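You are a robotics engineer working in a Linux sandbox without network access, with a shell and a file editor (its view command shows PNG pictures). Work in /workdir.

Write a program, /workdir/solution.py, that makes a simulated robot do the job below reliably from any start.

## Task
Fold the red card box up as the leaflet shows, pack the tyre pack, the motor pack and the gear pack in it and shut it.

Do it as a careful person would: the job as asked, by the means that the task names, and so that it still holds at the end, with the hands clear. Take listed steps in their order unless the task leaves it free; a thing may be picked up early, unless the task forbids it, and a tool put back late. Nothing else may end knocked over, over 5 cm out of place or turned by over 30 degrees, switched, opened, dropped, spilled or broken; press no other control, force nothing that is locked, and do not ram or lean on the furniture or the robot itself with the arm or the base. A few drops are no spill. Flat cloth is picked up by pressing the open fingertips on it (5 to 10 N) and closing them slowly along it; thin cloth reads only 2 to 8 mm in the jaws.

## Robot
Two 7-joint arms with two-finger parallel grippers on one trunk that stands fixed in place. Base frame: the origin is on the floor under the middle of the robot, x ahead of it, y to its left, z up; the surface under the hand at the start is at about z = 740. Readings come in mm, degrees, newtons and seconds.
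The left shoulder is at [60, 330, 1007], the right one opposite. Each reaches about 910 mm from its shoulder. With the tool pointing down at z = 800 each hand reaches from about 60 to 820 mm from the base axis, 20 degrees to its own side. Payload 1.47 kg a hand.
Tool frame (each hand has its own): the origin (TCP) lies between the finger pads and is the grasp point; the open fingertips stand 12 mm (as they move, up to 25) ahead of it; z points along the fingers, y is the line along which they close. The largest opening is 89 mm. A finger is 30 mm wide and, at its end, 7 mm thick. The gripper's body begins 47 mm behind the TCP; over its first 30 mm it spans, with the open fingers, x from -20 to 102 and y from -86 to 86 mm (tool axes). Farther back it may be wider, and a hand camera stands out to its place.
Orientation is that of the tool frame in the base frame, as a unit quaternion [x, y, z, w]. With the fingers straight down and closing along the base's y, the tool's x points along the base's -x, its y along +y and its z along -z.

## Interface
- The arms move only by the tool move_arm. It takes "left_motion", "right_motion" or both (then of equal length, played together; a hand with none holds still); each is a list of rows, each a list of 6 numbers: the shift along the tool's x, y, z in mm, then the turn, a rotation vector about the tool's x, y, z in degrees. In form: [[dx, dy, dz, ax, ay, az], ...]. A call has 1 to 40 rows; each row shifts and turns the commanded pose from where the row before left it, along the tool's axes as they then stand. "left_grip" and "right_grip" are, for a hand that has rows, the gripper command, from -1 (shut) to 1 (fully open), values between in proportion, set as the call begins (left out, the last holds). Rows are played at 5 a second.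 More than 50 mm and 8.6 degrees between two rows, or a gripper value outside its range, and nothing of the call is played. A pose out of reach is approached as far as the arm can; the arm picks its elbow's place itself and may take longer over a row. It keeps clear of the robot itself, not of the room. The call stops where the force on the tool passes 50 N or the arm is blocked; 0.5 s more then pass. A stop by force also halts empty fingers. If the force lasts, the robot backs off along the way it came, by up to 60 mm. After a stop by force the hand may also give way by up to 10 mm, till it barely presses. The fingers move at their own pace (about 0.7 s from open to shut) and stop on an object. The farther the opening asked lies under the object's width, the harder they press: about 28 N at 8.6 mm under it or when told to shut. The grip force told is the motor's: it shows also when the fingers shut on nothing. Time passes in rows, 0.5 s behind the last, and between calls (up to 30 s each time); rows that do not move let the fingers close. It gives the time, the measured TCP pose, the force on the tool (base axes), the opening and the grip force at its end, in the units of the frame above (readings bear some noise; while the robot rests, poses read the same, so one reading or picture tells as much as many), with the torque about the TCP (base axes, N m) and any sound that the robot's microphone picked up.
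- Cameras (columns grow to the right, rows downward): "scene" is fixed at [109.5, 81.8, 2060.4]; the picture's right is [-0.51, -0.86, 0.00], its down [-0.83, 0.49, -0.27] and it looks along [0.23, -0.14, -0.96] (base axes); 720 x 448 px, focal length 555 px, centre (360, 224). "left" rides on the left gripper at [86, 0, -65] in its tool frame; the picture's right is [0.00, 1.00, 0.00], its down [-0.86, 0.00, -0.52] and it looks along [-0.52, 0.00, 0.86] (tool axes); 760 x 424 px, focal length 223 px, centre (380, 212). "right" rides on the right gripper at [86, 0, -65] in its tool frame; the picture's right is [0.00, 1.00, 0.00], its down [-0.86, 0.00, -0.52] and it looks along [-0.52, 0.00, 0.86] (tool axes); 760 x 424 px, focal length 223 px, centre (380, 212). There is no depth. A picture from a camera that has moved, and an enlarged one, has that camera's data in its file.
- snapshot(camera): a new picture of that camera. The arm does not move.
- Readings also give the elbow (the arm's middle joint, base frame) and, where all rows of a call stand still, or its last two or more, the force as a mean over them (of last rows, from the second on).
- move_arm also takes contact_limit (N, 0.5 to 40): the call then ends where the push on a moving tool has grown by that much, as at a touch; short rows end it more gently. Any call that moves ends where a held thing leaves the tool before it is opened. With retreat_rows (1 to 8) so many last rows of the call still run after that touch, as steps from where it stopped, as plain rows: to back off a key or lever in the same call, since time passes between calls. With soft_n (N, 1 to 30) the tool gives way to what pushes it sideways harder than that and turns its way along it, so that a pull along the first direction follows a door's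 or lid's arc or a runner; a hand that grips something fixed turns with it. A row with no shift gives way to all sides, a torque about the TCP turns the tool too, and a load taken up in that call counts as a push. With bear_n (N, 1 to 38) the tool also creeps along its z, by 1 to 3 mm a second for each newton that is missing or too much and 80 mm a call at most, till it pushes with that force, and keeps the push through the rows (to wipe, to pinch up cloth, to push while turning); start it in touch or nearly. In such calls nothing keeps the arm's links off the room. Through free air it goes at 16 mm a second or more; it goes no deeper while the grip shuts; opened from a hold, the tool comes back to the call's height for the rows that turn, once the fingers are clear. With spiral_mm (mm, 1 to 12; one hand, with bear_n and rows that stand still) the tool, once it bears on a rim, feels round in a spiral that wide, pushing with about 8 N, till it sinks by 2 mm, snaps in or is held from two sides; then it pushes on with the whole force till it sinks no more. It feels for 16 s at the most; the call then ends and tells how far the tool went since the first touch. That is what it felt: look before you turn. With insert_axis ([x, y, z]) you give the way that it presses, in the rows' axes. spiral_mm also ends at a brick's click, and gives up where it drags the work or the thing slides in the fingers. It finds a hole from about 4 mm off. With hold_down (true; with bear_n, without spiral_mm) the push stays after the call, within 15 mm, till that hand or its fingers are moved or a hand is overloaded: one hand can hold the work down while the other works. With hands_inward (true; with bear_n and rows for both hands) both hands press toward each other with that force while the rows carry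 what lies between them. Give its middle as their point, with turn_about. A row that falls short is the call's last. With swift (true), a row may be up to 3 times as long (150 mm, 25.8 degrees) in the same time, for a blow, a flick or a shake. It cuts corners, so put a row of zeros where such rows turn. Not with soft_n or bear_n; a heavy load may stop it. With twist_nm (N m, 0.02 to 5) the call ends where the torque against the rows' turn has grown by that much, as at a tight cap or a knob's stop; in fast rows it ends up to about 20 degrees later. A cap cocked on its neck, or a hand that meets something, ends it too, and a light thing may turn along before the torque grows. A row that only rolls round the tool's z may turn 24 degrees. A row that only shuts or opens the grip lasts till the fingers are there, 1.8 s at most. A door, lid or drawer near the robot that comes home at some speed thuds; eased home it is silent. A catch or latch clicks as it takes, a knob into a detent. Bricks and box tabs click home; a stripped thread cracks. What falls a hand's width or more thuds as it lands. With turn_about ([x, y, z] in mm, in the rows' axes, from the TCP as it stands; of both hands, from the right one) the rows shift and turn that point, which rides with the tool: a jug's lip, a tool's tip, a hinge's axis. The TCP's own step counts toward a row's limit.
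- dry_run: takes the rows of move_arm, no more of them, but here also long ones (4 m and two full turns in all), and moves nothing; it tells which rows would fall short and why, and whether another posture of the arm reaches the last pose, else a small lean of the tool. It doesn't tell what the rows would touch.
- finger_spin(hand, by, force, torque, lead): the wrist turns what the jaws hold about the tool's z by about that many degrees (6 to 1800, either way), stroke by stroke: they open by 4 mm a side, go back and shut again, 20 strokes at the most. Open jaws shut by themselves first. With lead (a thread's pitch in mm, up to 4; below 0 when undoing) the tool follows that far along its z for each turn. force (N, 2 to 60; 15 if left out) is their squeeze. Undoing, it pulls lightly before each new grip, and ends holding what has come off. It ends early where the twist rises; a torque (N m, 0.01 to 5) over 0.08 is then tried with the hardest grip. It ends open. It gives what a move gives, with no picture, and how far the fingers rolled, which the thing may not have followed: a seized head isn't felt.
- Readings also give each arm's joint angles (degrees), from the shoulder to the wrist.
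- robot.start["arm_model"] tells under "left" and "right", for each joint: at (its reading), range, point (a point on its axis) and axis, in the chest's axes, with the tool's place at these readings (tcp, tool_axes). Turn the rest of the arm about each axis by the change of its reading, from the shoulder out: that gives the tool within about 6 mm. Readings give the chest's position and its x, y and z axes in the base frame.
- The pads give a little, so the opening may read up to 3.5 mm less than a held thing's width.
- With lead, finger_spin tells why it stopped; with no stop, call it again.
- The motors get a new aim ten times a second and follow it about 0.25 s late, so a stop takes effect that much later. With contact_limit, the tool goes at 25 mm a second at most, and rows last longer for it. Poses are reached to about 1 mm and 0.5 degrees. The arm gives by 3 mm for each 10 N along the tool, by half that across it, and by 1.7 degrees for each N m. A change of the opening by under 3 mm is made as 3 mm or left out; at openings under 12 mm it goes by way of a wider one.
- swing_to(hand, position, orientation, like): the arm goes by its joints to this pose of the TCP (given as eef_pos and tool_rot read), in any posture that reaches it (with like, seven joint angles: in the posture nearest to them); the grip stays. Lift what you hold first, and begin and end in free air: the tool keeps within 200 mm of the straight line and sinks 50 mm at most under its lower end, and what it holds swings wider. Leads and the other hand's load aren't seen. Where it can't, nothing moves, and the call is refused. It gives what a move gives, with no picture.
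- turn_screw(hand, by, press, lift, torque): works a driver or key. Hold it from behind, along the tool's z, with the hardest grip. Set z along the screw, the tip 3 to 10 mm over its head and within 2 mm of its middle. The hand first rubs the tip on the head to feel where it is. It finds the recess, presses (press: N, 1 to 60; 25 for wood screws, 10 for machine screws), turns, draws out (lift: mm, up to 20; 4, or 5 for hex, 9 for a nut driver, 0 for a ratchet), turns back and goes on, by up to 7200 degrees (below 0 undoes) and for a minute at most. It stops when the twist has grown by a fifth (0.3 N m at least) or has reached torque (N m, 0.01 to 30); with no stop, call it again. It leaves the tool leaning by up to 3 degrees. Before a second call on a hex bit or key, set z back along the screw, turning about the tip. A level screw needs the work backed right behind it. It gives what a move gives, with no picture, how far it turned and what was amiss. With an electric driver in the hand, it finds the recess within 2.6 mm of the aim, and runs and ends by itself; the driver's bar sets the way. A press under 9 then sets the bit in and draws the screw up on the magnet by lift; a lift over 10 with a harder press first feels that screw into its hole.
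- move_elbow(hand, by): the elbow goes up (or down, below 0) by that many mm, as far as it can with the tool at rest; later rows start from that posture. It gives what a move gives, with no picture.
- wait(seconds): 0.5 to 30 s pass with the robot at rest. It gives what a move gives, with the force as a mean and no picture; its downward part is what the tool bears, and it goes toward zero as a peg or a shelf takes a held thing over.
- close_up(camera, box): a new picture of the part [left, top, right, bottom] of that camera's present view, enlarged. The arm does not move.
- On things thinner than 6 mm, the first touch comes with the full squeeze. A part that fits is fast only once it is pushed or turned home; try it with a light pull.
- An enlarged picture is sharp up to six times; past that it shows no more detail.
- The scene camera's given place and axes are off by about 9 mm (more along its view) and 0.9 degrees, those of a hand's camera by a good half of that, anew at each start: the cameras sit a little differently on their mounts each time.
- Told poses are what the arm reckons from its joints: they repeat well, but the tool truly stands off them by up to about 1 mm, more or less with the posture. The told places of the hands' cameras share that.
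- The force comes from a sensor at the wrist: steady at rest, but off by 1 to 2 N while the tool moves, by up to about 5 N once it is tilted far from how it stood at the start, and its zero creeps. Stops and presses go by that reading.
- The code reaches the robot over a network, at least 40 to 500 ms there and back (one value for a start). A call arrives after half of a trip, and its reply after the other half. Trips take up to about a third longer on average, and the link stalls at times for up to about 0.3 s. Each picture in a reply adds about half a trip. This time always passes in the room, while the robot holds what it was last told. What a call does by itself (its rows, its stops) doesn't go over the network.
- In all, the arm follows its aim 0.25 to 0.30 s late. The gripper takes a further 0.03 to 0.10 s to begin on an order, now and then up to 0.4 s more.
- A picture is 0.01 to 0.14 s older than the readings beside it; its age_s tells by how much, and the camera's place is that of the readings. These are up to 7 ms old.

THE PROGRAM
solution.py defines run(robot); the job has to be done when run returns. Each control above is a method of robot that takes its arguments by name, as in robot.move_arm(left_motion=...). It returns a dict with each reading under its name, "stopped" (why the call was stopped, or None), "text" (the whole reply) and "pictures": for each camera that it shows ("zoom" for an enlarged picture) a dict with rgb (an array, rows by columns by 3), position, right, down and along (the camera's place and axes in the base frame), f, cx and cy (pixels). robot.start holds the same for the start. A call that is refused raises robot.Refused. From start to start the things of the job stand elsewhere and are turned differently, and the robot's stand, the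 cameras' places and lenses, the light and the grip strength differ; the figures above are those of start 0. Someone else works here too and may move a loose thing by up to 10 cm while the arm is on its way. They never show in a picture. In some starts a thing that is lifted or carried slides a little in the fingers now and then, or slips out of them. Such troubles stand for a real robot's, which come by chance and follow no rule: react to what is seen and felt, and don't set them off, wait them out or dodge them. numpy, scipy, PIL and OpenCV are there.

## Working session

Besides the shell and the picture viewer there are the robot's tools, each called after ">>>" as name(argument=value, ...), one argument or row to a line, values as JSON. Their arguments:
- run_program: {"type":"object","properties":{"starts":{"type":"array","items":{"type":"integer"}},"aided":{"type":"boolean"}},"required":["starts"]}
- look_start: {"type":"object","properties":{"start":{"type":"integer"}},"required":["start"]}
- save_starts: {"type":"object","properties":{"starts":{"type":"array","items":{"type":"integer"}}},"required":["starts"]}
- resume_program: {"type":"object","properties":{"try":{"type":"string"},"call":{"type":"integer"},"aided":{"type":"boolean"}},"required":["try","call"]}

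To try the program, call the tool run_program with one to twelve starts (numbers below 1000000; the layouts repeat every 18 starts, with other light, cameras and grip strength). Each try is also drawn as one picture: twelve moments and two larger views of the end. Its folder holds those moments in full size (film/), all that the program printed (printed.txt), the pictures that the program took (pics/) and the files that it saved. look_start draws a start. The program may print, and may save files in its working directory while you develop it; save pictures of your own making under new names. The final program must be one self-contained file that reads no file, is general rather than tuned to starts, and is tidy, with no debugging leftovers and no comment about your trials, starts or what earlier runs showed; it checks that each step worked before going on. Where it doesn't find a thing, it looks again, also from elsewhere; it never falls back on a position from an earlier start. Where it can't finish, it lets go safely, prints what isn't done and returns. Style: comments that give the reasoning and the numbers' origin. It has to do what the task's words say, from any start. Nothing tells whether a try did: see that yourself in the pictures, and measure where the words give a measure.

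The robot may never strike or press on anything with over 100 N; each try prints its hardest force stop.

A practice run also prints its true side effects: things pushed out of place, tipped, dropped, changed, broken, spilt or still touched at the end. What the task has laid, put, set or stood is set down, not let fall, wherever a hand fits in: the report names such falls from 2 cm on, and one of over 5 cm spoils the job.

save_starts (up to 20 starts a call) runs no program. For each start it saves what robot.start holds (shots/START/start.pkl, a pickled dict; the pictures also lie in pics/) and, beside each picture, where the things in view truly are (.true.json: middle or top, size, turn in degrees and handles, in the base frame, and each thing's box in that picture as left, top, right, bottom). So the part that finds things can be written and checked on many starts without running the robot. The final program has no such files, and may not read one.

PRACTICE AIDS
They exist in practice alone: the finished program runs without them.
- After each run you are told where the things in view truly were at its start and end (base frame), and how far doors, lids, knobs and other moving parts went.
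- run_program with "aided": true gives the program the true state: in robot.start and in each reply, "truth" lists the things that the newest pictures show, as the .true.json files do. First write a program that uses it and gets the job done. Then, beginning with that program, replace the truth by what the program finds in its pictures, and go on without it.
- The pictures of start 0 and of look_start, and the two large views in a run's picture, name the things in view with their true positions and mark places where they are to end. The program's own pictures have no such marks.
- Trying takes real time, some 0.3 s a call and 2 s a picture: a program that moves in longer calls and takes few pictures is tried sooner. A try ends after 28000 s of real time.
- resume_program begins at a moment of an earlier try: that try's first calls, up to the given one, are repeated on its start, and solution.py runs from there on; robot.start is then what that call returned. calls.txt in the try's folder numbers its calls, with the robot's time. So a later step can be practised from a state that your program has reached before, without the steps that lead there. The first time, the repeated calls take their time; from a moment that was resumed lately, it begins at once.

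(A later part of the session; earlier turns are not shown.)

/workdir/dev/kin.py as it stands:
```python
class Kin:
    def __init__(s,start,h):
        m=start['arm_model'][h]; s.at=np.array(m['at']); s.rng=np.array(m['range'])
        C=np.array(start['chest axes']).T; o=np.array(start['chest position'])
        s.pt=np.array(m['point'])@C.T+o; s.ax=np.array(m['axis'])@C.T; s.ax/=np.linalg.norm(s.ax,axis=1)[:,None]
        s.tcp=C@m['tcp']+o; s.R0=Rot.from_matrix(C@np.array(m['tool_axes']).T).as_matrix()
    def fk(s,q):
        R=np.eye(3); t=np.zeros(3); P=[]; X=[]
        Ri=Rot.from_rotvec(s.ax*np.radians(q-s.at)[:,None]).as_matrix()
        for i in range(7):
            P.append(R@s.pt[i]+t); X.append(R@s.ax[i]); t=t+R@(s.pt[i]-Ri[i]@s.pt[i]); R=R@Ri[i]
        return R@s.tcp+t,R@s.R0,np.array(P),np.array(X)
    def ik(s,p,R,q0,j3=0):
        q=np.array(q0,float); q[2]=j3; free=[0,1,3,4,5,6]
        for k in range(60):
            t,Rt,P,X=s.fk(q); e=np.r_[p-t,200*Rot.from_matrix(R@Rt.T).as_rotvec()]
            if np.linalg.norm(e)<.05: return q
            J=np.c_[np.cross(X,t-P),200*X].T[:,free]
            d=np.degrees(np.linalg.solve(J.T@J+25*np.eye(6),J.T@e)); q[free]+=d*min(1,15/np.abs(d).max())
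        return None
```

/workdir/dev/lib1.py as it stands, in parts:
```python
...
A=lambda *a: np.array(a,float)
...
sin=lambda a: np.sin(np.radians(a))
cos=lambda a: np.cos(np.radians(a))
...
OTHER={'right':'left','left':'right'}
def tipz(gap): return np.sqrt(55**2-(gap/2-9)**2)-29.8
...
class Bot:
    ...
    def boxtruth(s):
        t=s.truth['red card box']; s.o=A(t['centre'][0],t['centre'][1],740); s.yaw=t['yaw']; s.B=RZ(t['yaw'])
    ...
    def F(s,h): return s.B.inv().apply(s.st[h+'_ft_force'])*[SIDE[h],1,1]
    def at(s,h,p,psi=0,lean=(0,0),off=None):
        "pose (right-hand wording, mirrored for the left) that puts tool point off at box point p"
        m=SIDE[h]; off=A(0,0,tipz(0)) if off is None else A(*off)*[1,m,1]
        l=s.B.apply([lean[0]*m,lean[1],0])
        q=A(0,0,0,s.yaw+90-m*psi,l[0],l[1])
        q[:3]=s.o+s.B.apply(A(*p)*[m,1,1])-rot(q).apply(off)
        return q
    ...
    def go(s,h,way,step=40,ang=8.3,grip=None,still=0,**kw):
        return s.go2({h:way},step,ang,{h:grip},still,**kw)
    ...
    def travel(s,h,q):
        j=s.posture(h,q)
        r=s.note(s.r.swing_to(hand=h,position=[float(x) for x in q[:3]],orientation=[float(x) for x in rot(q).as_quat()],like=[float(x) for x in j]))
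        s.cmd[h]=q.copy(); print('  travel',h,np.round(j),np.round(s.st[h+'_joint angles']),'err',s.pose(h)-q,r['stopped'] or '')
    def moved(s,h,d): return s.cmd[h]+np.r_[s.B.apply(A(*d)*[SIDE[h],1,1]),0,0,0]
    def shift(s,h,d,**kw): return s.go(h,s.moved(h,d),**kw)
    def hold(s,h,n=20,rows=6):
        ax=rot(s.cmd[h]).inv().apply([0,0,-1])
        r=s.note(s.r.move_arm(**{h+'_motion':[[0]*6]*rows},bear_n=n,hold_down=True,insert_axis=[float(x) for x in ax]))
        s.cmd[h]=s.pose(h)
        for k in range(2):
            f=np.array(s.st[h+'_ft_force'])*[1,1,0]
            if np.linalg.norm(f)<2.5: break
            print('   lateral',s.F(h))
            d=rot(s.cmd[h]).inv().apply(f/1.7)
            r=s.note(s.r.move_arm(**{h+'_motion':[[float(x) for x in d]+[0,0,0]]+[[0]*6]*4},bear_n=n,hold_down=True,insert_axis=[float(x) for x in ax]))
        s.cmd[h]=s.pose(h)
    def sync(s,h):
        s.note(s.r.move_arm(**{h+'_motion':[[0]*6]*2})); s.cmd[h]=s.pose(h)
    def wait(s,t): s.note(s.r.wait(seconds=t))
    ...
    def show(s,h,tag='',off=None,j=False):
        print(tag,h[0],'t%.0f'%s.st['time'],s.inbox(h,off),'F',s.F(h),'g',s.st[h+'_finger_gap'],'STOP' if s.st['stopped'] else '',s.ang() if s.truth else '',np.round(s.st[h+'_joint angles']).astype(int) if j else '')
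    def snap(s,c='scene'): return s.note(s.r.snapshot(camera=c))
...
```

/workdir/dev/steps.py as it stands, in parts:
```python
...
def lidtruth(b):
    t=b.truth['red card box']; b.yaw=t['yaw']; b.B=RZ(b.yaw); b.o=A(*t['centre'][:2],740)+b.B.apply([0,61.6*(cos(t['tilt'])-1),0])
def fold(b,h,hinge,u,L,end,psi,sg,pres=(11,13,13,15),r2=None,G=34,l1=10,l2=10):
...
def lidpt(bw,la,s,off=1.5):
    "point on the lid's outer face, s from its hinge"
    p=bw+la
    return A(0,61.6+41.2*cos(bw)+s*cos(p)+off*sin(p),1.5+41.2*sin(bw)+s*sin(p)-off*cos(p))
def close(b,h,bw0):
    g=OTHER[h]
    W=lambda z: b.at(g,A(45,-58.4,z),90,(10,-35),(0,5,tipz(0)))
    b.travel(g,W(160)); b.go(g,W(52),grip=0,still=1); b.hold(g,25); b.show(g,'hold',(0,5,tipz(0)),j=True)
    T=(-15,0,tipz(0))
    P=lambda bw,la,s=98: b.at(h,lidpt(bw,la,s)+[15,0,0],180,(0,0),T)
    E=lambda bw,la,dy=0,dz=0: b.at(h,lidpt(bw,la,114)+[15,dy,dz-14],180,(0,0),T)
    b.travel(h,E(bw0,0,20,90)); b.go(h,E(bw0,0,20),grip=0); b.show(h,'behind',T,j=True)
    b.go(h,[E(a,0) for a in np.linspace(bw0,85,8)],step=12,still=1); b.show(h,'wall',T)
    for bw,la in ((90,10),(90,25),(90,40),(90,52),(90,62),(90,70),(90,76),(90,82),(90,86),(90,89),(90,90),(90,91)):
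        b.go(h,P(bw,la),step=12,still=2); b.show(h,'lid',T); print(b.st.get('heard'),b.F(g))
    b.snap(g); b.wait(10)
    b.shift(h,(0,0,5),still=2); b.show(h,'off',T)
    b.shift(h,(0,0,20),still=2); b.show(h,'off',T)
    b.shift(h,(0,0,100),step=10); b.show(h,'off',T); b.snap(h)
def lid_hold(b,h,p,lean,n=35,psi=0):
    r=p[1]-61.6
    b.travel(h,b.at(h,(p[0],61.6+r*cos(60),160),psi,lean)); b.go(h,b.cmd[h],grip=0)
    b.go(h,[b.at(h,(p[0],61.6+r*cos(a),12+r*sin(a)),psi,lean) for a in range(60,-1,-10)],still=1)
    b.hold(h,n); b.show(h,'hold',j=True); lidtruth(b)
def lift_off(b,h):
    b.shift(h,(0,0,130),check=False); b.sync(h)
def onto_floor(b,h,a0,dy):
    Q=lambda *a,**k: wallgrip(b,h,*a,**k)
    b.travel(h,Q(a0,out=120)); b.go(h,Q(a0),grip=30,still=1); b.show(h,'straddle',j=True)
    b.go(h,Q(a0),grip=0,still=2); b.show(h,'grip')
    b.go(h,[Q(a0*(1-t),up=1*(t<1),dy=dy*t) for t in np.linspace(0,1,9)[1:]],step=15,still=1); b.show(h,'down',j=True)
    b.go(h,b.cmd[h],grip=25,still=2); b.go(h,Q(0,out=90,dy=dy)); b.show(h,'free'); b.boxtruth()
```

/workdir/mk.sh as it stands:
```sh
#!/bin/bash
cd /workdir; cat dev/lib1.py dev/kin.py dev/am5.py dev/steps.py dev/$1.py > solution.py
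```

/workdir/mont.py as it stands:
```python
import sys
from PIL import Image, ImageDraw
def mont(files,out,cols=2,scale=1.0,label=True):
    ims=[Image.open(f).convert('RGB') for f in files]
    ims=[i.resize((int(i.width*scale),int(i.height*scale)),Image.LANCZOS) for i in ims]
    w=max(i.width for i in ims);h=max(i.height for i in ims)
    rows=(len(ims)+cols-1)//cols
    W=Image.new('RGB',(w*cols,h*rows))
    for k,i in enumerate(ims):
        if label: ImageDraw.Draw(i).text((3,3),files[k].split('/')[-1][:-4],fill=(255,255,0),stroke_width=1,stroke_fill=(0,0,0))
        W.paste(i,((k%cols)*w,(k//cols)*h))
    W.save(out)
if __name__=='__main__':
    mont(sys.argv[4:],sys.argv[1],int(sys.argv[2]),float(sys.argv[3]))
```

>>> resume_program(
  try="026_start5",
  call=223,
  aided=true,
)

```text
start 5: the program ran to its end; ended at 689 s after 25 calls; force stops 0; side effects: none; picture: runs/028_start5/film.png
truly, at the start (base frame, mm): red card box middle [422.0, 102.0, 741.0], turned -90.0 degrees; tyre pack middle [435.0, -186.0, 751.0], turned -72.0 degrees; red card box inside top [424.0, 102.0, 743.0], turned -90.0 degrees; motor pack middle [506.0, 319.0, 752.0], turned 82.0 degrees; gear pack middle [587.0, 300.0, 750.0], turned -127.0 degrees; red card box right side middle [421.0, -5.0, 741.0], turned to 0.0 degrees (shut 90.0, open 0.0); red card box right back ear middle [503.0, -5.0, 741.0], turned to 0.0 degrees (shut 90.0, open 0.0); red card box right front ear middle [337.0, -4.0, 741.0], turned to -0.0 degrees (shut 90.0, open 0.0); red card box right lid wing middle [583.0, 4.0, 741.0], turned to 0.0 degrees (shut 90.0, open 0.0); red card box back wall middle [504.0, 102.0, 741.0], turned to -0.0 degrees (shut 90.0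, open 0.0); red card box front wall middle [340.0, 103.0, 741.0], turned to -0.0 degrees (shut 90.0, open 0.0); red card box lid middle [581.0, 101.0, 741.0], turned to -0.0 degrees (shut 90.0, open 0.0); scrap tray middle [520.0, 450.0, 751.0], turned -93.0 degrees; red card box wall top middle [316.0, 103.0, 741.0], turned to -0.0 degrees (shut 90.0, open 0.0); red thumb nut middle [540.0, 587.0, 791.0], turned -90.0 degrees; red card box inner wall middle [292.0, 103.0, 741.0], turned to -0.0 degrees (shut 90.0, open 0.0)
truly, at the end (base frame, mm): red card box middle [334.0, 126.0, 741.0], turned -49.0 degrees; tyre pack middle [435.0, -186.0, 751.0], turned -72.0 degrees; red card box inside top [336.0, 127.0, 743.0], turned -49.0 degrees; motor pack middle [506.0, 319.0, 752.0], turned 82.0 degrees; gear pack middle [587.0, 300.0, 750.0], turned -127.0 degrees; red card box right front ear middle [331.0, 41.0, 762.0], turned to 89.5 degrees (shut 90.0, open 0.0); red card box front wall middle [288.0, 85.0, 762.0], turned to 89.3 degrees (shut 90.0, open 0.0); red card box wall top middle [291.0, 87.0, 783.0], turned to 80.8 degrees (shut 90.0, open 0.0); red card box inner wall middle [293.0, 90.0, 763.0], turned to 98.1 degrees (shut 90.0, open 0.0); red card box lid flap middle [366.0, 154.0, 876.0], turned to 100.4 degrees (shut 90.0, open 0.0); red card box right side middle [392.0, 61.0, 762.0], turned to 89.0 degrees (shut 90.0, open 0.0); red card box lid middle [388.0, 173.0, 828.0], turned to 53.6 degrees (shut 90.0, open 0.0); red card box right lid wing middle [430.0, 103.0, 827.0], turned to 95.9 degrees (shut 90.0, open 0.0); red card box left side middle [277.0, 191.0, 762.0], turned to 89.5 degrees (shut 90.0, open 0.0); red card box right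 back ear middle [421.0, 118.0, 762.0], turned to 86.0 degrees (shut 90.0, open 0.0); red card box left lid wing middle [324.0, 224.0, 827.0], turned to 96.4 degrees (shut 90.0, open 0.0)
truly, parts that move: red card box right side turns from 90 (shut) to 0 (open) degrees: 0 at the start, 0 to 89 on the way, 89 at the end; red card box right back ear turns from 90 (shut) to 0 (open) degrees: 0 at the start, 0 to 90.2 on the way, 86 at the end; red card box right front ear turns from 90 (shut) to 0 (open) degrees: -0 at the start, -0 to 89.5 on the way, 89.5 at the end; red card box right lid wing turns from 90 (shut) to 0 (open) degrees: 0 at the start, 0 to 96.1 on the way, 95.9 at the end; red card box back wall turns from 90 (shut) to 0 (open) degrees: -0 at the start, -0 to 90.7 on the way, 51.8 at the end; red card box front wall turns from 90 (shut) to 0 (open) degrees: -0 at the start, -0 to 90.6 on the way, 89.3 at the end; red card box lid turns from 90 (shut) to 0 (open) degrees: -0 at the start, -0.2 to 89.9 on the way, 53.6 at the end; red card box wall top turns from 90 (shut) to 0 (open) degrees: -0 at the start, -0 to 80.8 on the way, 80.8 at the end
  travel right [ 66. -12.   0. 146. -56.  33.  21.] [ 64. -12.   2. 146. -56.  33.  20.] err [-0.   0.3  0.1 -0.1 -0.1  0.3] 
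   lateral [ 6.6 -5.7 24.7]
hold r t640 [ 48.8 -61.9  25.3] F [ 0.2 -0.   0.3] g 0.0  bW=31 fW=89 inW=98 LbE=86 LLidWg=96 LS=90 LidFl=100 RbE=85 RLidWg=96 RS=88 Wtop=81 box 373 95 -88  [ 60  10   4 144 -91  27  58]
  travel left [22. 24.  0. 93.  0. 63. 22.] [22. 24.  0. 93. -0. 63. 22.] err [-0.4  0.8  0.3  0.1 -0.1 -0. ] 
behind l t645 [ 15.4 216.2  65.7] F [ 0.1  0.4 -0.3] g 0.0   box 373 95 -88  [22 30  0 99  0 51 22]
wall l t650 [ 15.   77.1 142. ] F [0.3 0.7 0.3] g 0.0  bW=68 LbE=88 Lid=6 RbE=87 box 371 100 -83 12 
lid l t652 [ 14.9  47.  140.2] F [0.7 1.1 0.7] g 0.0   box 366 106 -77 25 
None [ 0.7 -0.6 -0.7]
lid l t654 [ 14.8  21.7 133.3] F [0.7 1.  0.5] g 0.0  bW=84 box 362 110 -73 24 
None [ 0.5 -0.5 -0.8]
lid l t655 [ 15.2   0.4 120.5] F [1.3 2.3 2.9] g 0.0  bW=91 LbE=90 Lid=20 RbE=90 box 357 114 -68 23 
None [ 0.7 -1.9 -0.6]
lid l t657 [ 15.4 -14.5 105.1] F [1.9 1.2 2.2] g 0.0  Lid=44 box 351 118 -63 23 
None [ 1.4 -0.8 -0.3]
lid l t659 [ 15.1 -24.7  90.9] F [1.1 1.5 1.7] g 0.0  Lid=61 box 345 122 -58 20 
None [ 0.3 -0.5  0. ]
lid l t661 [ 15.2 -30.4  78.5] F [0.8 1.4 1.4] g 0.0  Lid=66 box 340 124 -53 9 
None [ 0.8 -0.7  0.4]
lid l t662 [ 15.3 -33.4  68.8] F [1.2 0.8 1. ] g 0.0  Lid=70 box 335 125 -49  
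None [ 0.6 -0.2  0.6]
lid l t664 [ 14.7 -35.5  58.6] F [-0.4  0.3  1.5] g 0.0  Lid=78 box 335 126 -49  
None [ 0.3 -0.   0.8]
lid l t666 [ 14.9 -36.1  52.2] F [-0.3  1.1  1.5] g 0.0  Lid=83 box 335 126 -49  
None [-0.  -0.1  0.8]
lid l t667 [ 15.  -36.5  46.5] F [0.1 0.4 1.4] g 0.0  Lid=87 box 335 126 -49  
None [0.  0.  0.9]
lid l t669 [ 15.  -36.8  44.9] F [0.6 0.3 1.4] g 0.0   box 335 126 -49  
None [0.  0.1 0.6]
lid l t670 [ 14.9 -36.5  43.5] F [0.3 0.  2.2] g 0.0  Lid=90 box 335 126 -49  
None [ 0.2 -0.1  0.7]
off l t684 [ 15.1 -36.7  48.3] F [0.9 0.  0.8] g 0.0  Lid=87 box 335 126 -49  
off l t685 [ 15.  -36.8  68.5] F [0.4 0.4 0.6] g 0.0  bW=85 Lid=78 box 335 126 -49  
off l t688 [ 15.1 -36.6 167.8] F [0.2 0.4 0.3] g 0.0  bW=52 Lid=54 RbE=86 box 334 126 -49
```

```bash
cd /workdir; ls runs/002_start0/pics runs/003_start0/pics runs/004_start0/pics runs/028_start5/pics | grep -v json | tr '\n' ' '; cat runs/002_start0/solution.py | head -40
```

```text
runs/002_start0/pics: 000_left.png 000_right.png 000_scene.png 001_zoom.png 003_right.png 004_zoom.png  runs/003_start0/pics: 000_left.png 000_right.png 000_scene.png 003_right.png 006_right.png 007_zoom.png 008_zoom.png 009_zoom.png 011_right.png 012_zoom.png 013_zoom.png 014_zoom.png 017_right.png 018_zoom.png 019_zoom.png 020_zoom.png 022_zoom.png 023_zoom.png 024_zoom.png 026_zoom.png  runs/004_start0/pics: 000_left.png 000_right.png 000_scene.png 108_left.png 109_left.png 111_zoom.png 114_left.png 115_left.png 116_zoom.png  runs/028_start5/pics: 274_right.png 295_right.png 300_left.png import numpy as np
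from PIL import Image
from scipy.spatial.transform import Rotation as Rot
def run(robot):
    print(robot.start.keys())
    print([t['name'] for t in robot.start.get('truth',[])])
    r=robot.close_up(camera='scene',box=[150,0,370,150])
    print(r['text'])
    # right hand looks at the leaflet
    R=Rot.from_quat(robot.start['right_tool_rot'])
    r=robot.move_arm(right_motion=[[0,0,0,0,-7,0]]*5)
    print(r['text']); print(r.keys(), r['pictures'].keys())
    r=robot.snapshot(camera='right')
    print(r['text'])
    r=robot.close_up(camera='right',box=[250,100,570,330])
    print(r['text'])
```

```bash
cd /workdir/runs/003_start0/pics; python3 /workdir/mont.py /workdir/pics/a.png 2 1.0 007_zoom.png 008_zoom.png 009_zoom.png 012_zoom.png
```

```text
(no output)
```

View /workdir/pics/a.png

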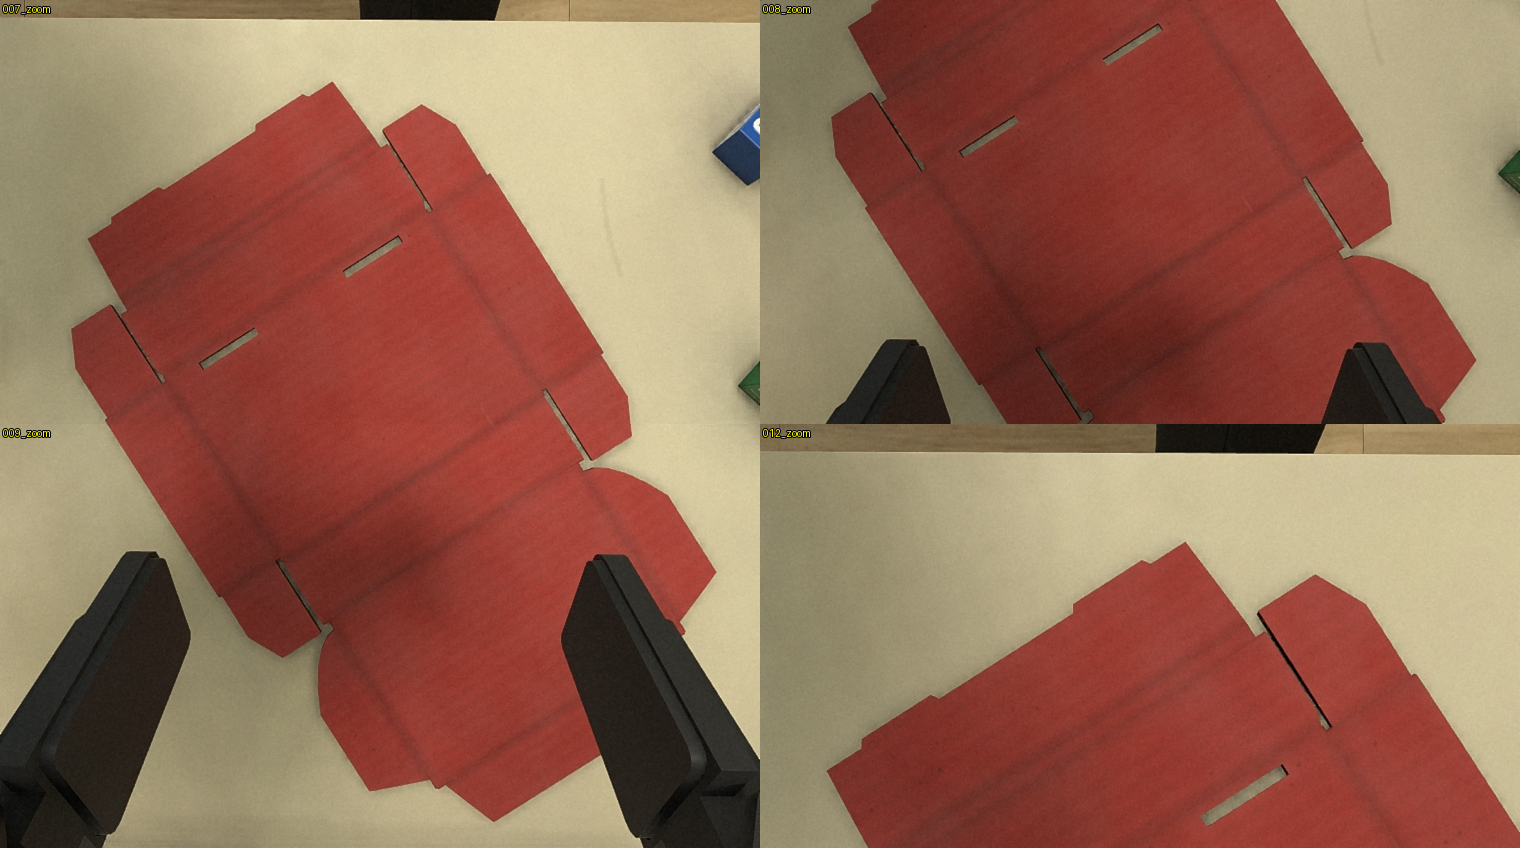

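```bash
cd /workdir/runs/003_start0/pics; python3 /workdir/mont.py /workdir/pics/a.png 2 1.0 022_zoom.png 023_zoom.png 024_zoom.png 026_zoom.png ../../002_start0/pics/004_zoom.png ../../002_start0/pics/001_zoom.png
```

```text
(no output)
```

View /workdir/pics/a.png

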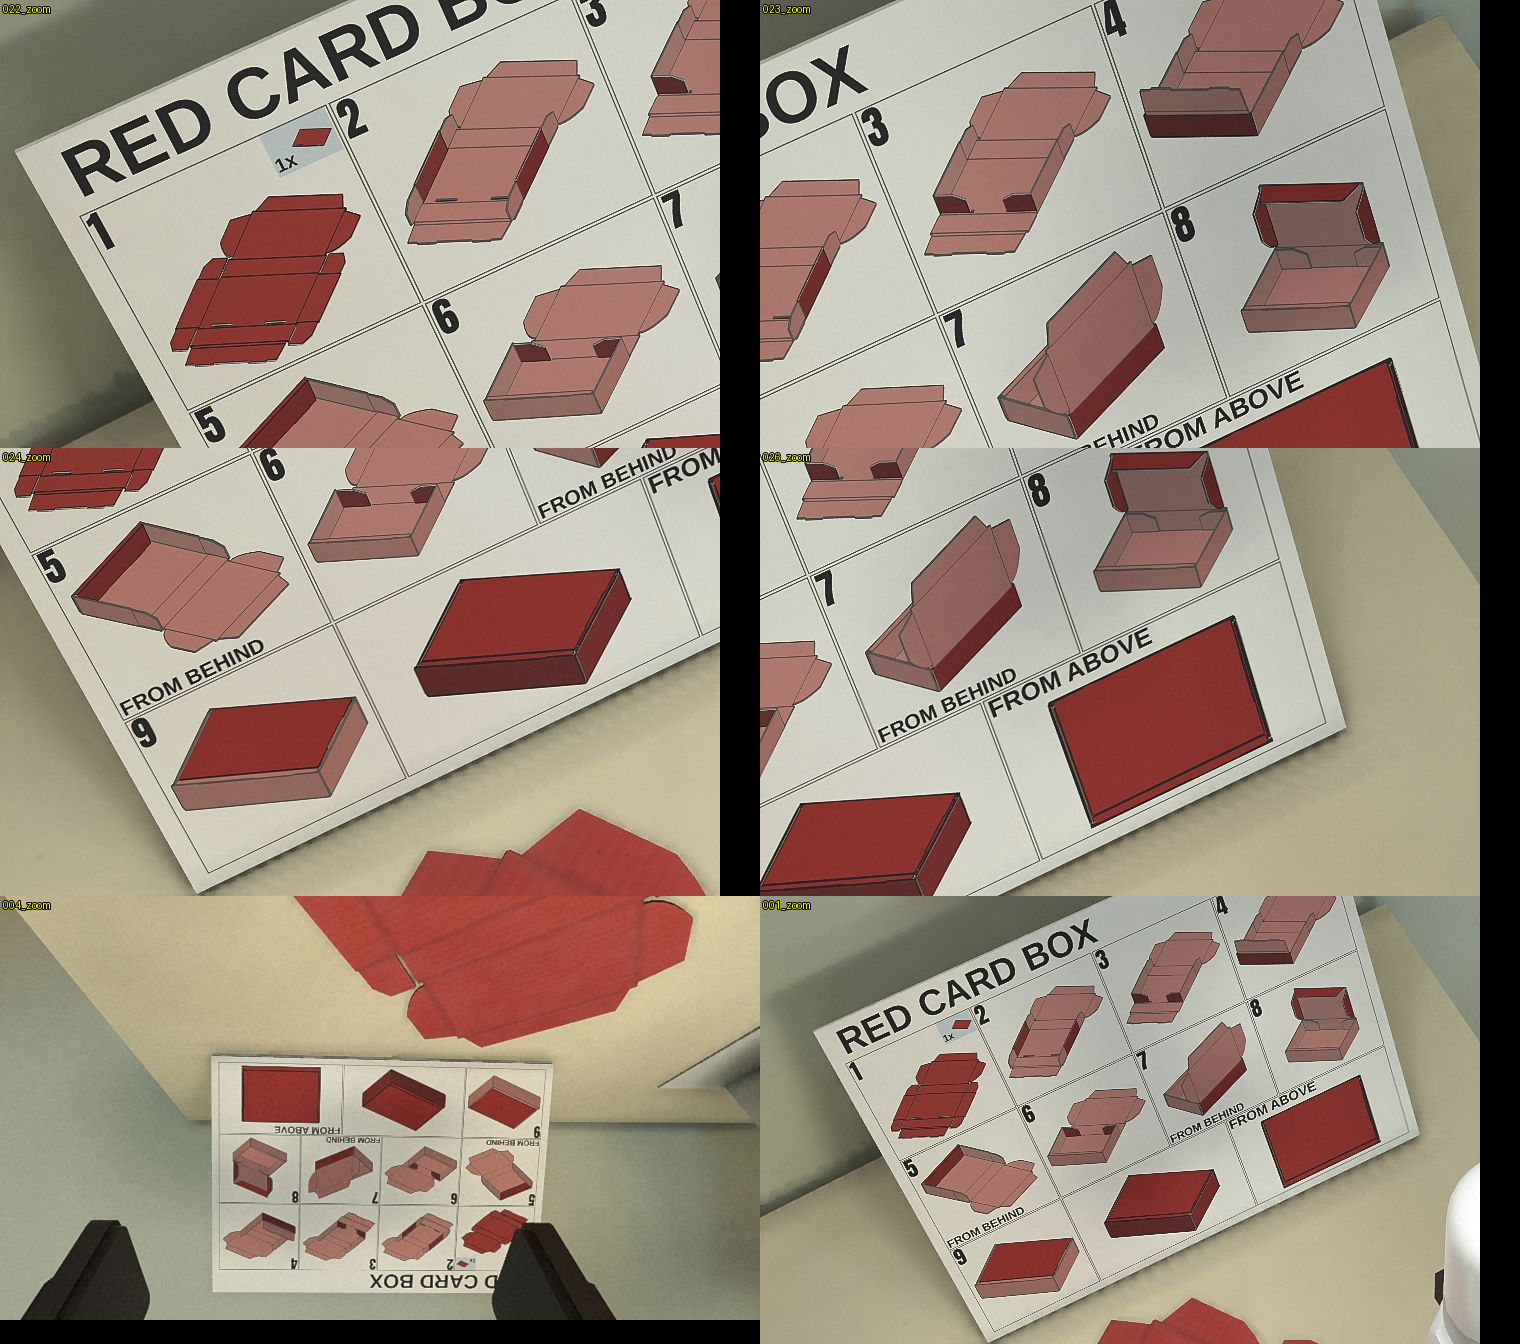

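```bash
cd /workdir; python3 - <<'E'
s=open('dev/lib1.py').read()
s=s.replace("def hold(s,h,n=20,rows=6):","def hold(s,h,n=20,rows=6,null=2):").replace("for k in range(2):\n            f=np.array","for k in range(null):\n            f=np.array")
open('dev/lib1.py','w').write(s)
s=open('dev/steps.py').read()
s=s.replace("A(45,-58.4,z),90,(10,-35)","A(35,-57,z),90,(0,-45)").replace("b.hold(g,25);","b.hold(g,15,null=0);")
s=s.replace("(90,90),(90,91)):","(90,90),(90,91),(90,92),(90,93),(90,94),(90,95),(90,96)):\n        if b.F(h)[2]>12: break")
open('dev/steps.py','w').write(s)
E
./mk.sh e7
```

```text
(no output)
```

>>> resume_program(
  try="026_start5",
  call=223,
  aided=true,
)

```text
start 5: the program ran to its end; ended at 696 s after 29 calls; force stops 0; side effects: none; picture: runs/029_start5/film.png
truly, at the start (base frame, mm): red card box middle [422.0, 102.0, 741.0], turned -90.0 degrees; tyre pack middle [435.0, -186.0, 751.0], turned -72.0 degrees; red card box inside top [424.0, 102.0, 743.0], turned -90.0 degrees; motor pack middle [506.0, 319.0, 752.0], turned 82.0 degrees; gear pack middle [587.0, 300.0, 750.0], turned -127.0 degrees; red card box right side middle [421.0, -5.0, 741.0], turned to 0.0 degrees (shut 90.0, open 0.0); red card box right back ear middle [503.0, -5.0, 741.0], turned to 0.0 degrees (shut 90.0, open 0.0); red card box right front ear middle [337.0, -4.0, 741.0], turned to -0.0 degrees (shut 90.0, open 0.0); red card box right lid wing middle [583.0, 4.0, 741.0], turned to 0.0 degrees (shut 90.0, open 0.0); red card box back wall middle [504.0, 102.0, 741.0], turned to -0.0 degrees (shut 90.0, open 0.0); red card box front wall middle [340.0, 103.0, 741.0], turned to -0.0 degrees (shut 90.0, open 0.0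); red card box lid middle [581.0, 101.0, 741.0], turned to -0.0 degrees (shut 90.0, open 0.0); scrap tray middle [520.0, 450.0, 751.0], turned -93.0 degrees; red card box wall top middle [316.0, 103.0, 741.0], turned to -0.0 degrees (shut 90.0, open 0.0); red thumb nut middle [540.0, 587.0, 791.0], turned -90.0 degrees; red card box inner wall middle [292.0, 103.0, 741.0], turned to -0.0 degrees (shut 90.0, open 0.0)
truly, at the end (base frame, mm): red card box middle [363.0, 119.0, 741.0], turned -66.0 degrees; tyre pack middle [435.0, -186.0, 751.0], turned -72.0 degrees; red card box inside top [364.0, 120.0, 743.0], turned -66.0 degrees; motor pack middle [506.0, 319.0, 752.0], turned 82.0 degrees; gear pack middle [587.0, 300.0, 750.0], turned -127.0 degrees; red card box front wall middle [307.0, 94.0, 762.0], turned to 89.4 degrees (shut 90.0, open 0.0); red card box wall top middle [310.0, 95.0, 783.0], turned to 80.7 degrees (shut 90.0, open 0.0); red card box inner wall middle [313.0, 97.0, 763.0], turned to 98.2 degrees (shut 90.0, open 0.0); red card box lid flap middle [397.0, 134.0, 873.0], turned to 101.5 degrees (shut 90.0, open 0.0); red card box right side middle [398.0, 40.0, 762.0], turned to 89.6 degrees (shut 90.0, open 0.0); red card box lid middle [426.0, 147.0, 828.0], turned to 56.3 degrees (shut 90.0, open 0.0); red card box left side middle [327.0, 198.0, 762.0], turned to 89.6 degrees (shut 90.0, open 0.0); red card box right lid wing middle [445.0, 68.0, 825.0], turned to 96.0 degrees (shut 90.0, open 0.0); red card box right back ear middle [443.0, 86.0, 762.0], turned to 86.4 degrees (shut 90.0, open 0.0); red card box back wall middle [431.0, 150.0, 758.0], turned to 51.9 degrees (shut 90.0, open 0.0); red card box left back ear middle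 [391.0, 201.0, 762.0], turned to 86.4 degrees (shut 90.0, open 0.0)
truly, parts that move: red card box right side turns from 90 (shut) to 0 (open) degrees: 0 at the start, 0 to 89.6 on the way, 89.6 at the end; red card box right back ear turns from 90 (shut) to 0 (open) degrees: 0 at the start, 0 to 90.1 on the way, 86.4 at the end; red card box right front ear turns from 90 (shut) to 0 (open) degrees: -0 at the start, -0 to -0 on the way, -0 at the end; red card box right lid wing turns from 90 (shut) to 0 (open) degrees: 0 at the start, 0 to 96.1 on the way, 96 at the end; red card box back wall turns from 90 (shut) to 0 (open) degrees: -0 at the start, -0 to 90.6 on the way, 51.9 at the end; red card box front wall turns from 90 (shut) to 0 (open) degrees: -0 at the start, -0 to 89.4 on the way, 89.4 at the end; red card box lid turns from 90 (shut) to 0 (open) degrees: -0 at the start, -0.2 to 93.9 on the way, 56.3 at the end; red card box wall top turns from 90 (shut) to 0 (open) degrees: -0 at the start, -0 to 80.7 on the way, 80.7 at the end
.3 -0.5  0.   0.2 -0.1] 
hold r t638 [ 35.2 -56.7  34.1] F [0.2 0.1 0.7] g 0.0  bW=31 fW=89 inW=98 LbE=86 LLidWg=96 LS=90 LidFl=100 RbE=85 RLidWg=96 RS=88 Wtop=81 box 377 96 -89  [ 73  16   0 137 -78  44  51]
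  travel left [22. 24.  0. 93.  0. 63. 22.] [22. 24. -0. 93.  0. 63. 22.] err [ 0.4  0.8 -0.1  0.3  0.1  0. ] 
behind l t643 [ 15.1 216.6  67. ] F [0.7 0.3 0.3] g 0.0   box 377 96 -89  [22 30  0 98  0 51 22]
wall l t648 [ 14.5  77.  142.3] F [0.9 0.8 0.1] g 0.0  bW=71 LbE=88 Lid=7 RbE=88 box 378 99 -85 12 
lid l t650 [ 14.7  46.2 140. ] F [0.7 1.3 0.3] g 0.0  bW=83 box 378 102 -83 15 
None [ 0.3 -0.7  0.3]
lid l t652 [ 14.7  22.3 133.8] F [0.4 2.  1.6] g 0.0  bW=91 LbE=90 Lid=13 RbE=90 box 377 104 -81 16 
None [ 0.1 -1.1  0.2]
lid l t654 [ 15.   -0.1 119.7] F [0.4 1.6 1.8] g 0.0  Lid=33 box 375 107 -78 17 
None [ 0.2 -0.8  0.6]
lid l t655 [ 15.4 -13.9 105.2] F [1.  1.1 1.6] g 0.0  Lid=49 box 373 111 -75 19 
None [-0.  -1.2  0.1]
lid l t657 [ 15.1 -23.9  91.4] F [0.6 1.1 1.4] g 0.0  Lid=63 box 371 114 -72 20 
None [-0.  -0.5  0.6]
lid l t659 [ 15.2 -30.   78.8] F [0.7 0.8 0.9] g 0.0  Lid=69 box 367 117 -68 8 
None [ 0.3 -0.1  0.7]
lid l t660 [ 14.5 -33.4  68.9] F [0.4 0.9 1. ] g 0.0  Lid=74 box 363 118 -66  
None [-0.  -0.5  0.8]
lid l t662 [ 15.  -35.2  59.2] F [0.8 0.3 0.9] g 0.0  Lid=80 box 363 119 -66  
None [-0.1 -0.2  0.7]
lid l t664 [ 15.  -36.   51.6] F [0.3 0.1 1. ] g 0.0  Lid=84 box 363 119 -66  
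None [-0.1  0.1  0.7]
lid l t665 [ 14.9 -35.8  47.1] F [-0.2  0.3  0.9] g 0.0  Lid=88 box 363 119 -66  
None [0.2 0.1 0.7]
lid l t668 [ 15.3 -36.5  44.5] F [-0.2  0.8  1. ] g 0.0   box 363 119 -66  
None [0.1 0.1 0.7]
lid l t669 [ 15.3 -36.9  43. ] F [0.3 0.1 1.9] g 0.0  Lid=90 box 363 119 -66  
None [ 0.1 -0.   0.7]
lid l t671 [ 15.1 -36.9  41.2] F [0.4 0.2 2.2] g 0.0  Lid=92 box 363 119 -66  
None [0.  0.  0.8]
lid l t672 [ 15.3 -36.8  39.6] F [0.4 0.4 2.2] g 0.0   box 363 119 -66  
None [0.  0.  0.8]
lid l t674 [ 15.3 -36.8  39.5] F [ 0.9 -0.8  5.2] g 0.0   box 363 119 -66  
None [-0.1  0.1  0.6]
lid l t676 [ 15.2 -36.5  39.2] F [ 2.6 -2.6 10.3] g 0.0   box 363 119 -66  
None [0.1 0.1 0.7]
lid l t677 [ 15.1 -35.8  39.2] F [ 3.1 -3.6 12.6] g 0.0  Lid=94 box 363 119 -66  
None [0.  0.  0.9]
off l t690 [ 14.2 -35.5  39.5] F [-0.2  1.7  2.4] g 0.0   box 364 118 -66  
off l t692 [ 15.  -36.6  59.4] F [0.3 0.2 0.7] g 0.0  bW=86 Lid=85 LidFl=102 box 363 119 -66  
off l t695 [ 15.2 -36.6 159.3] F [0.2 0.2 0.3] g 0.0  bW=52 Lid=56 RbE=86 box 363 119 -66
```

```bash
cd /workdir; tail -12 runs/021_start5/solution.py; grep -n "" runs/021_start5/printed.txt | cut -c1-170 | tail -42; tail -8 runs/021_start5/calls.txt; tail -8 runs/023_start5/solution.py; cat runs/023_start5/printed.txt | cut -c1-170
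```

```text
def run(robot):
    b=Bot(robot); b.snap('right'); lidtruth(b)
    lid_hold(b,'left',(30,160),(25,0)); fold(b,'right',(82.3,171),(1,0),33,165,0,1)
    lift_off(b,'left'); b.go('left',b.at('left',(200,160,150))); lidtruth(b)
    lid_hold(b,'right',(25,160),(22,0)); fold(b,'left',(82.3,171),(1,0),33,165,0,1)
    b.go('left',b.at('left',(60,260,150),90))
    fold(b,'left',(25,215.6),(0,1),32.5,172,90,-1)
    b.go('left',[b.at('left',(60,260,180),90),park(b,'left')])
    lift_off(b,'right'); lidtruth(b); b.snap('left')
    if b.truth['red card box']['tilt']>5: onto_floor(b,'right',b.truth['red card box']['tilt'],60)
    b.go('right',park(b,'right'))
    b.snap('right'); b.snap('left')
1:hold l t435 [ 29.5 160.1   3.2] F [ 5.5 -9.4 25.3] g 0.0  bW=34 fW=89 inW=98 LbE=86 LfE=90 LS=90 RbE=86 RS=90 Wtop=80 box 384 98 -89 34 [ -41   42   55  126  -21   25 -
2:table r t440 [120.8 169.4   0.3] F [-0.1 -0.1 -0.6] g 70.4 STOP  box 384 98 -89 34 [ -13   61   62   95  -59   60 -114]
3:pre r t442 [112.6 169.8  -0.2] F [ 9.2 -2.7  2.6] g 72.4   box 384 98 -89 34 
4:arc r t445 [104.4 170.7  20.4] F [ 8.9 -1.8  1. ] g 72.4  RLidWg=39 box 384 98 -89 34 
5:under r t447 [107.9 169.9   4.2] F [ 2.3  0.7 -0.8] g 70.8  RLidWg=17 box 384 98 -89 34 
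6:up r t452 [153.1 169.5  55. ] F [-0.1 -0.2 -0.5] g 70.4  RLidWg=47 box 384 98 -89 34 
7:over r t458 [ 57.6 171.   11. ] F [1.5 0.1 2.9] g 0.0  RLidWg=160 box 384 98 -89 34 [ -19   64   65  100  -58   50 -116]
8:held r t469 [ 57.6 171.1  10.7] F [0.9 0.7 2.4] g 0.0   box 385 98 -89 34 
9:free r t472 [112.  170.3  89.9] F [-0.3 -0.1 -0.5] g 0.0  RLidWg=96 box 385 98 -89 34 
10:hold r t486 [ 24.  159.4   3. ] F [10.3 -7.7 24.9] g 0.0   box 385 99 -89 34 [ -18   66   64  101  -58   41 -116]
11:table l t491 [120.7 170.4   0.5] F [ 0.6 -0.2  0.3] g 70.0 STOP  box 385 99 -89 34 [ -34   38   50  120  -40   40 -137]
12:pre l t493 [113.1 171.1  -0.1] F [ 9.1 -0.2  2.1] g 72.0   box 385 99 -89 34 
13:arc l t495 [105.2 171.2  21.1] F [ 9.  -0.5  1.7] g 72.0  LLidWg=40 box 385 99 -89 34 
14:under l t498 [108.1 171.2   3.9] F [ 3.6  0.5 -0.1] g 70.8  LLidWg=19 box 385 99 -89 34 
15:up l t503 [152.8 171.3  54.7] F [ 1.   0.1 -0.1] g 70.0  LLidWg=46 box 385 99 -89 34 
16:over l t509 [ 57.8 171.5  10.7] F [ 2.  -1.3  3.3] g 0.0  LLidWg=162 box 385 99 -89 34 [ -44   44   59  121  -38   36 -142]
17:held l t520 [ 58.  171.5  10.9] F [1.9 1.1 2.5] g 0.0   box 385 99 -89 34 
18:free l t522 [112.6 170.6  90.1] F [ 1.   0.  -0.1] g 0.0  LLidWg=96 box 385 99 -89 34 
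19:  !! off left 35 [-15.1, 43.3, 42.1, 97.7, -27.1, 51.0, -53.6]
20:table l t530 [  3.2 263.8  35.5] F [ 0.  -0.6 -0.1] g 70.0 STOP  box 386 99 -89 34 [-16  43  42  98 -26  50 -54]
21:pre l t532 [ 32.2 246.3  37.4] F [-1.8 10.7  0.3] g 70.0   box 386 99 -89 34 
22:arc l t535 [ 36.4 238.3  53.6] F [-0.3 15.6 -8.4] g 70.0   box 386 99 -89 34 
23:  !! off left 19 [7.6, 76.4, 33.2, 29.5, -20.3, 107.8, -64.1]
24:under l t537 [ 28.5 260.5   9.7] F [ 0.7  0.  -0.5] g 70.0   box 386 99 -89 34 
25:  !! off left 16 [0.3, 59.4, 34.7, 54.6, -23.1, 88.9, -60.7]
26:up l t542 [ 28.2 302.5  62.8] F [ 0.3  0.1 -0.6] g 70.0   box 386 99 -89 34 
27:  !! off left 17 [0.2, 59.2, 34.7, 54.9, -23.1, 88.6, -60.7]
28:  !! off left 19 [-9.6, 48.7, 38.2, 88.2, -26.9, 64.9, -53.3]
29:over l t548 [ 29.1 210.2   9.4] F [ 0.3 -0.4  0. ] g 0.0   box 386 99 -89 34 [-10  49  38  88 -27  65 -53]
30:held l t560 [ 29.2 210.1   9.5] F [ 0.1 -0.3  0.3] g 0.0   box 386 99 -89 34 
31:  !! off left 15 [-6.8, 46.1, 38.2, 76.0, -25.7, 73.7, -56.1]
32:free l t562 [ 27.4 260.3  96.2] F [ 0.5 -0.2 -0.3] g 0.0   box 386 99 -89 34 
33:  !! off right 18 [-21.5, 58.0, 74.6, 99.4, -48.7, 52.2, -117.8]
34:straddle r t573 [86.3 29.  45.3] F [-0.  -0.1 -0.6] g 30.0   box 386 99 -89 34 [ -20   44   72  121  -53   56 -100]
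35:grip r t575 [86.3 29.  45.6] F [-0.  -0.1 -0.7] g 2.8   box 386 99 -89 34 
36:down r t578 [85.9 70.1 20.3] F [-0.1  0.2  1. ] g 2.8   box 437 100 -89  [ -6  33  56 131 -96  48 -58]
37:free r t581 [86.7 18.8 92.7] F [0.4 0.2 0.8] g 24.8   box 437 100 -89  
193 573.3 s move_arm
194 575.2 s move_arm
195 578.0 s move_arm
196 579.7 s move_arm
197 581.3 s move_arm
198 583.7 s move_arm
199 584.2 s snapshot
200 584.8 s snapshot
    b.go(h,b.cmd[h],grip=25,still=2); b.go(h,Q(0,out=90,dy=dy)); b.show(h,'free'); b.boxtruth()
def run(robot):
    b=Bot(robot); b.snap('right'); lidtruth(b)
    lid_hold(b,'right',(0,135),(42,-10))
    b.go('left',b.at('left',(60,260,150),90))
    fold(b,'left',(20,215.6),(0,1),32.5,175,90,-1,pres=(6,8,10,12,14),l2=15)
    b.go('left',[b.at('left',(60,260,180),90),b.at('left',(200,160,150))])
    b.snap('left')
   lateral [11.7 -6.2 36.6]
hold r t438 [ -1.6 134.    6.4] F [-0.8  1.2 34.7] g 0.0  bW=30 fW=89 inW=98 LbE=86 LfE=90 LS=90 RbE=86 RS=89 Wtop=80 box 381 99 -89 30 [-22  68  55 112 -88   6 -93]
table l t444 [ 20.1 253.5   0.9] F [ 0.5 -0.2  0.1] g 34.0 STOP  box 381 99 -89 30 [-132  -53  140   83   37   68  -91]
pre l t447 [ 19.9 247.3   1.4] F [-1.   5.5 -0.4] g 35.2   box 381 99 -89 30 
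arc l t451 [ 19.9 209.1  22.2] F [ 0.4 -0.2 -0.2] g 34.0   box 381 99 -89 30 
pre l t457 [ 20.2 247.6   0.9] F [0.3 4.4 1.5] g 34.8   box 381 99 -89 30 
pre l t459 [ 20.  246.8   0.9] F [-0.9  8.4 -0.1] g 35.6   box 381 99 -89 30 
arc l t462 [ 19.9 209.6  21.6] F [ 0.5 -0.4 -0.3] g 34.0  LidFl=6 box 381 99 -89 30 
pre l t469 [ 20.  247.4   1. ] F [-0.1  4.1 -0.2] g 34.8   box 381 99 -89 30 
pre l t470 [ 20.1 246.5   2. ] F [-0.4  9.3  0.1] g 35.6  LidFl=8 box 381 99 -89 30 
arc l t473 [ 20.  211.7  25.3] F [0.5 3.5 3. ] g 34.8  LidFl=100 box 381 98 -89 30 
up l t476 [ 19.9 275.5  44.5] F [ 0.6 -0.3 -0.2] g 34.0  LidFl=50 box 381 98 -89 30 
over l t483 [ 20.3 191.2   7.9] F [ 1.2 -0.6  5.5] g 0.0  LidFl=168 box 381 98 -89 29 [-129  -50  139   88   37   71  -91]
held l t494 [ 20.2 191.2   7.5] F [ 1.4 -0.5  4.8] g 0.0   box 381 98 -89 29 
free l t496 [ 20.1 245.6  89. ] F [ 0.5 -0.9 -0.5] g 0.0  LidFl=102 box 380 98 -89 29 
```

```bash
cd /workdir; python3 - <<'E'
s=open('dev/steps.py').read()
i=s.index('def close(b'); j=s.index('def lid_hold')
s=s[:i]+'''def flappt(la,fl,d,bw=90):
    p=bw+la+fl
    return lidpt(bw,la,113.1,0)+A(0,d*cos(p)+1.5*sin(p),d*sin(p)-1.5*cos(p))
def close(b,h,bw0):
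    g=OTHER[h]
    W=lambda z: b.at(g,A(30,-64,z),180,(0,-24))
    b.travel(g,W(160)); b.go(g,W(55),grip=0,still=1); b.hold(g,12,null=0); b.show(g,'hold',j=True)
    T=(-15,0,tipz(0)); X=35
    P=lambda bw,la,s=98,l=0: b.at(h,lidpt(bw,la,s)+[X,0,0],180,(0,l),T)
    E=lambda bw,la,dy=0,dz=0: b.at(h,lidpt(bw,la,114)+[X,dy,dz-20],180,(0,0),T)
    b.travel(h,E(bw0,0,20,90)); b.go(h,E(bw0,0,20),grip=0); b.show(h,'behind',T,j=True)
    b.go(h,[E(a,0) for a in np.linspace(bw0,85,8)],step=12,still=1); b.show(h,'wall',T)
    for bw,la,l in ((90,10,0),(90,25,8),(90,40,16),(90,50,22),(90,58,25)):
        b.go(h,P(bw,la,85,l),step=12,still=2); b.show(h,'lid',T); print(b.F(g))
    b.shift(g,(0,-50,60),check=False); b.sync(g); b.show(g,'off'); b.boxtruth()
def tuck(b,h):
    g=OTHER[h]; T=(-15,0,tipz(0))
    C=(0,-5,tipz(0))
    K=lambda la,fl,d=17,up=0: b.at(g,flappt(la,fl,d)+[25,0,up],90,(0,-40),C)
    b.travel(g,K(58,51,up=50)); b.go(g,K(61,51),step=10,still=1); b.show(g,'on flap',C,j=True)
    b.go(h,b.moved(h,(0,30,80))); b.show(g,'alone',C)
    Fn=lambda y,z=25: b.at(h,(-25,y,z),180,(0,12),(-15,0,tipz(70)))
    b.go(h,[Fn(95,110),Fn(85)],grip=70); b.go(h,Fn(64),step=5,still=1); b.show(h,'fence',T,j=True)
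    for la,fl in ((62,60),(64,72),(66,84),(68,94),(70,100),(72,101),(74,101),(76,101),(77,100)):
        b.go(g,K(la,fl),step=6,still=2); b.show(g,'tuck',C); print(b.F(h))
    b.shift(g,(0,-15,3),step=5,still=2); b.show(g,'released',C)
    b.shift(g,(0,-10,70)); b.show(g,'up',C)
    b.go(h,[Fn(80),Fn(95,110)]); b.show(h,'fence off',T); b.snap(h)
    L=lambda la: b.at(g,lidpt(90,la,98),90,(0,0))
    b.go(g,L(58))
    for la in (76,82,86,89,91,92):
        b.go(g,L(la),step=6,still=2); b.show(g,'press'); print(b.st.get('heard'))
    b.wait(10); b.shift(g,(0,0,100),step=10); b.show(g,'free'); b.wait(30); b.snap(g); b.show(g,'end')
'''+s[j:]
open('dev/steps.py','w').write(s)
E
cat > dev/e7.py <<'E'
def away(b,h): b.travel(h,b.at(h,(280,90,200),180))
def run(robot):
    b=Bot(robot); lidtruth(b)
    b.shift('left',(0,0,100)); away(b,'left')
    lift_off(b,'right'); lid_hold(b,'right',(30,165),(25,0),psi=180); fold(b,'left',(82.3,171),(1,0),33,165,180,-1)
    away(b,'left'); lift_off(b,'right'); away(b,'right'); lidtruth(b)
    lid_hold(b,'left',(30,165),(25,0),psi=180); fold(b,'right',(82.3,171),(1,0),33,165,180,-1)
    lift_off(b,'left'); away(b,'left'); lidtruth(b); 
    if b.truth['red card box']['tilt']>5: onto_floor(b,'right',b.truth['red card box']['tilt'],30)
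    b.go('right',b.at('right',(60,100,200))); b.snap('right'); b.boxtruth()
    print('-----')
    close(b,'left',b.truth['back wall']['now']); tuck(b,'left')
E
./mk.sh e7; cat > q.sh <<'E'
#!/bin/bash
d=$(ls -d /workdir/runs/* | tail -1); n=$(stat -c %s $d/printed.txt); head -c $(( n>2900 ? n-2900 : 0 )) $d/printed.txt | sed -n '/^-----/,$p' | cut -c1-200 | head -${1:-70}
E
chmod +x q.sh
```

```text
(no output)
```

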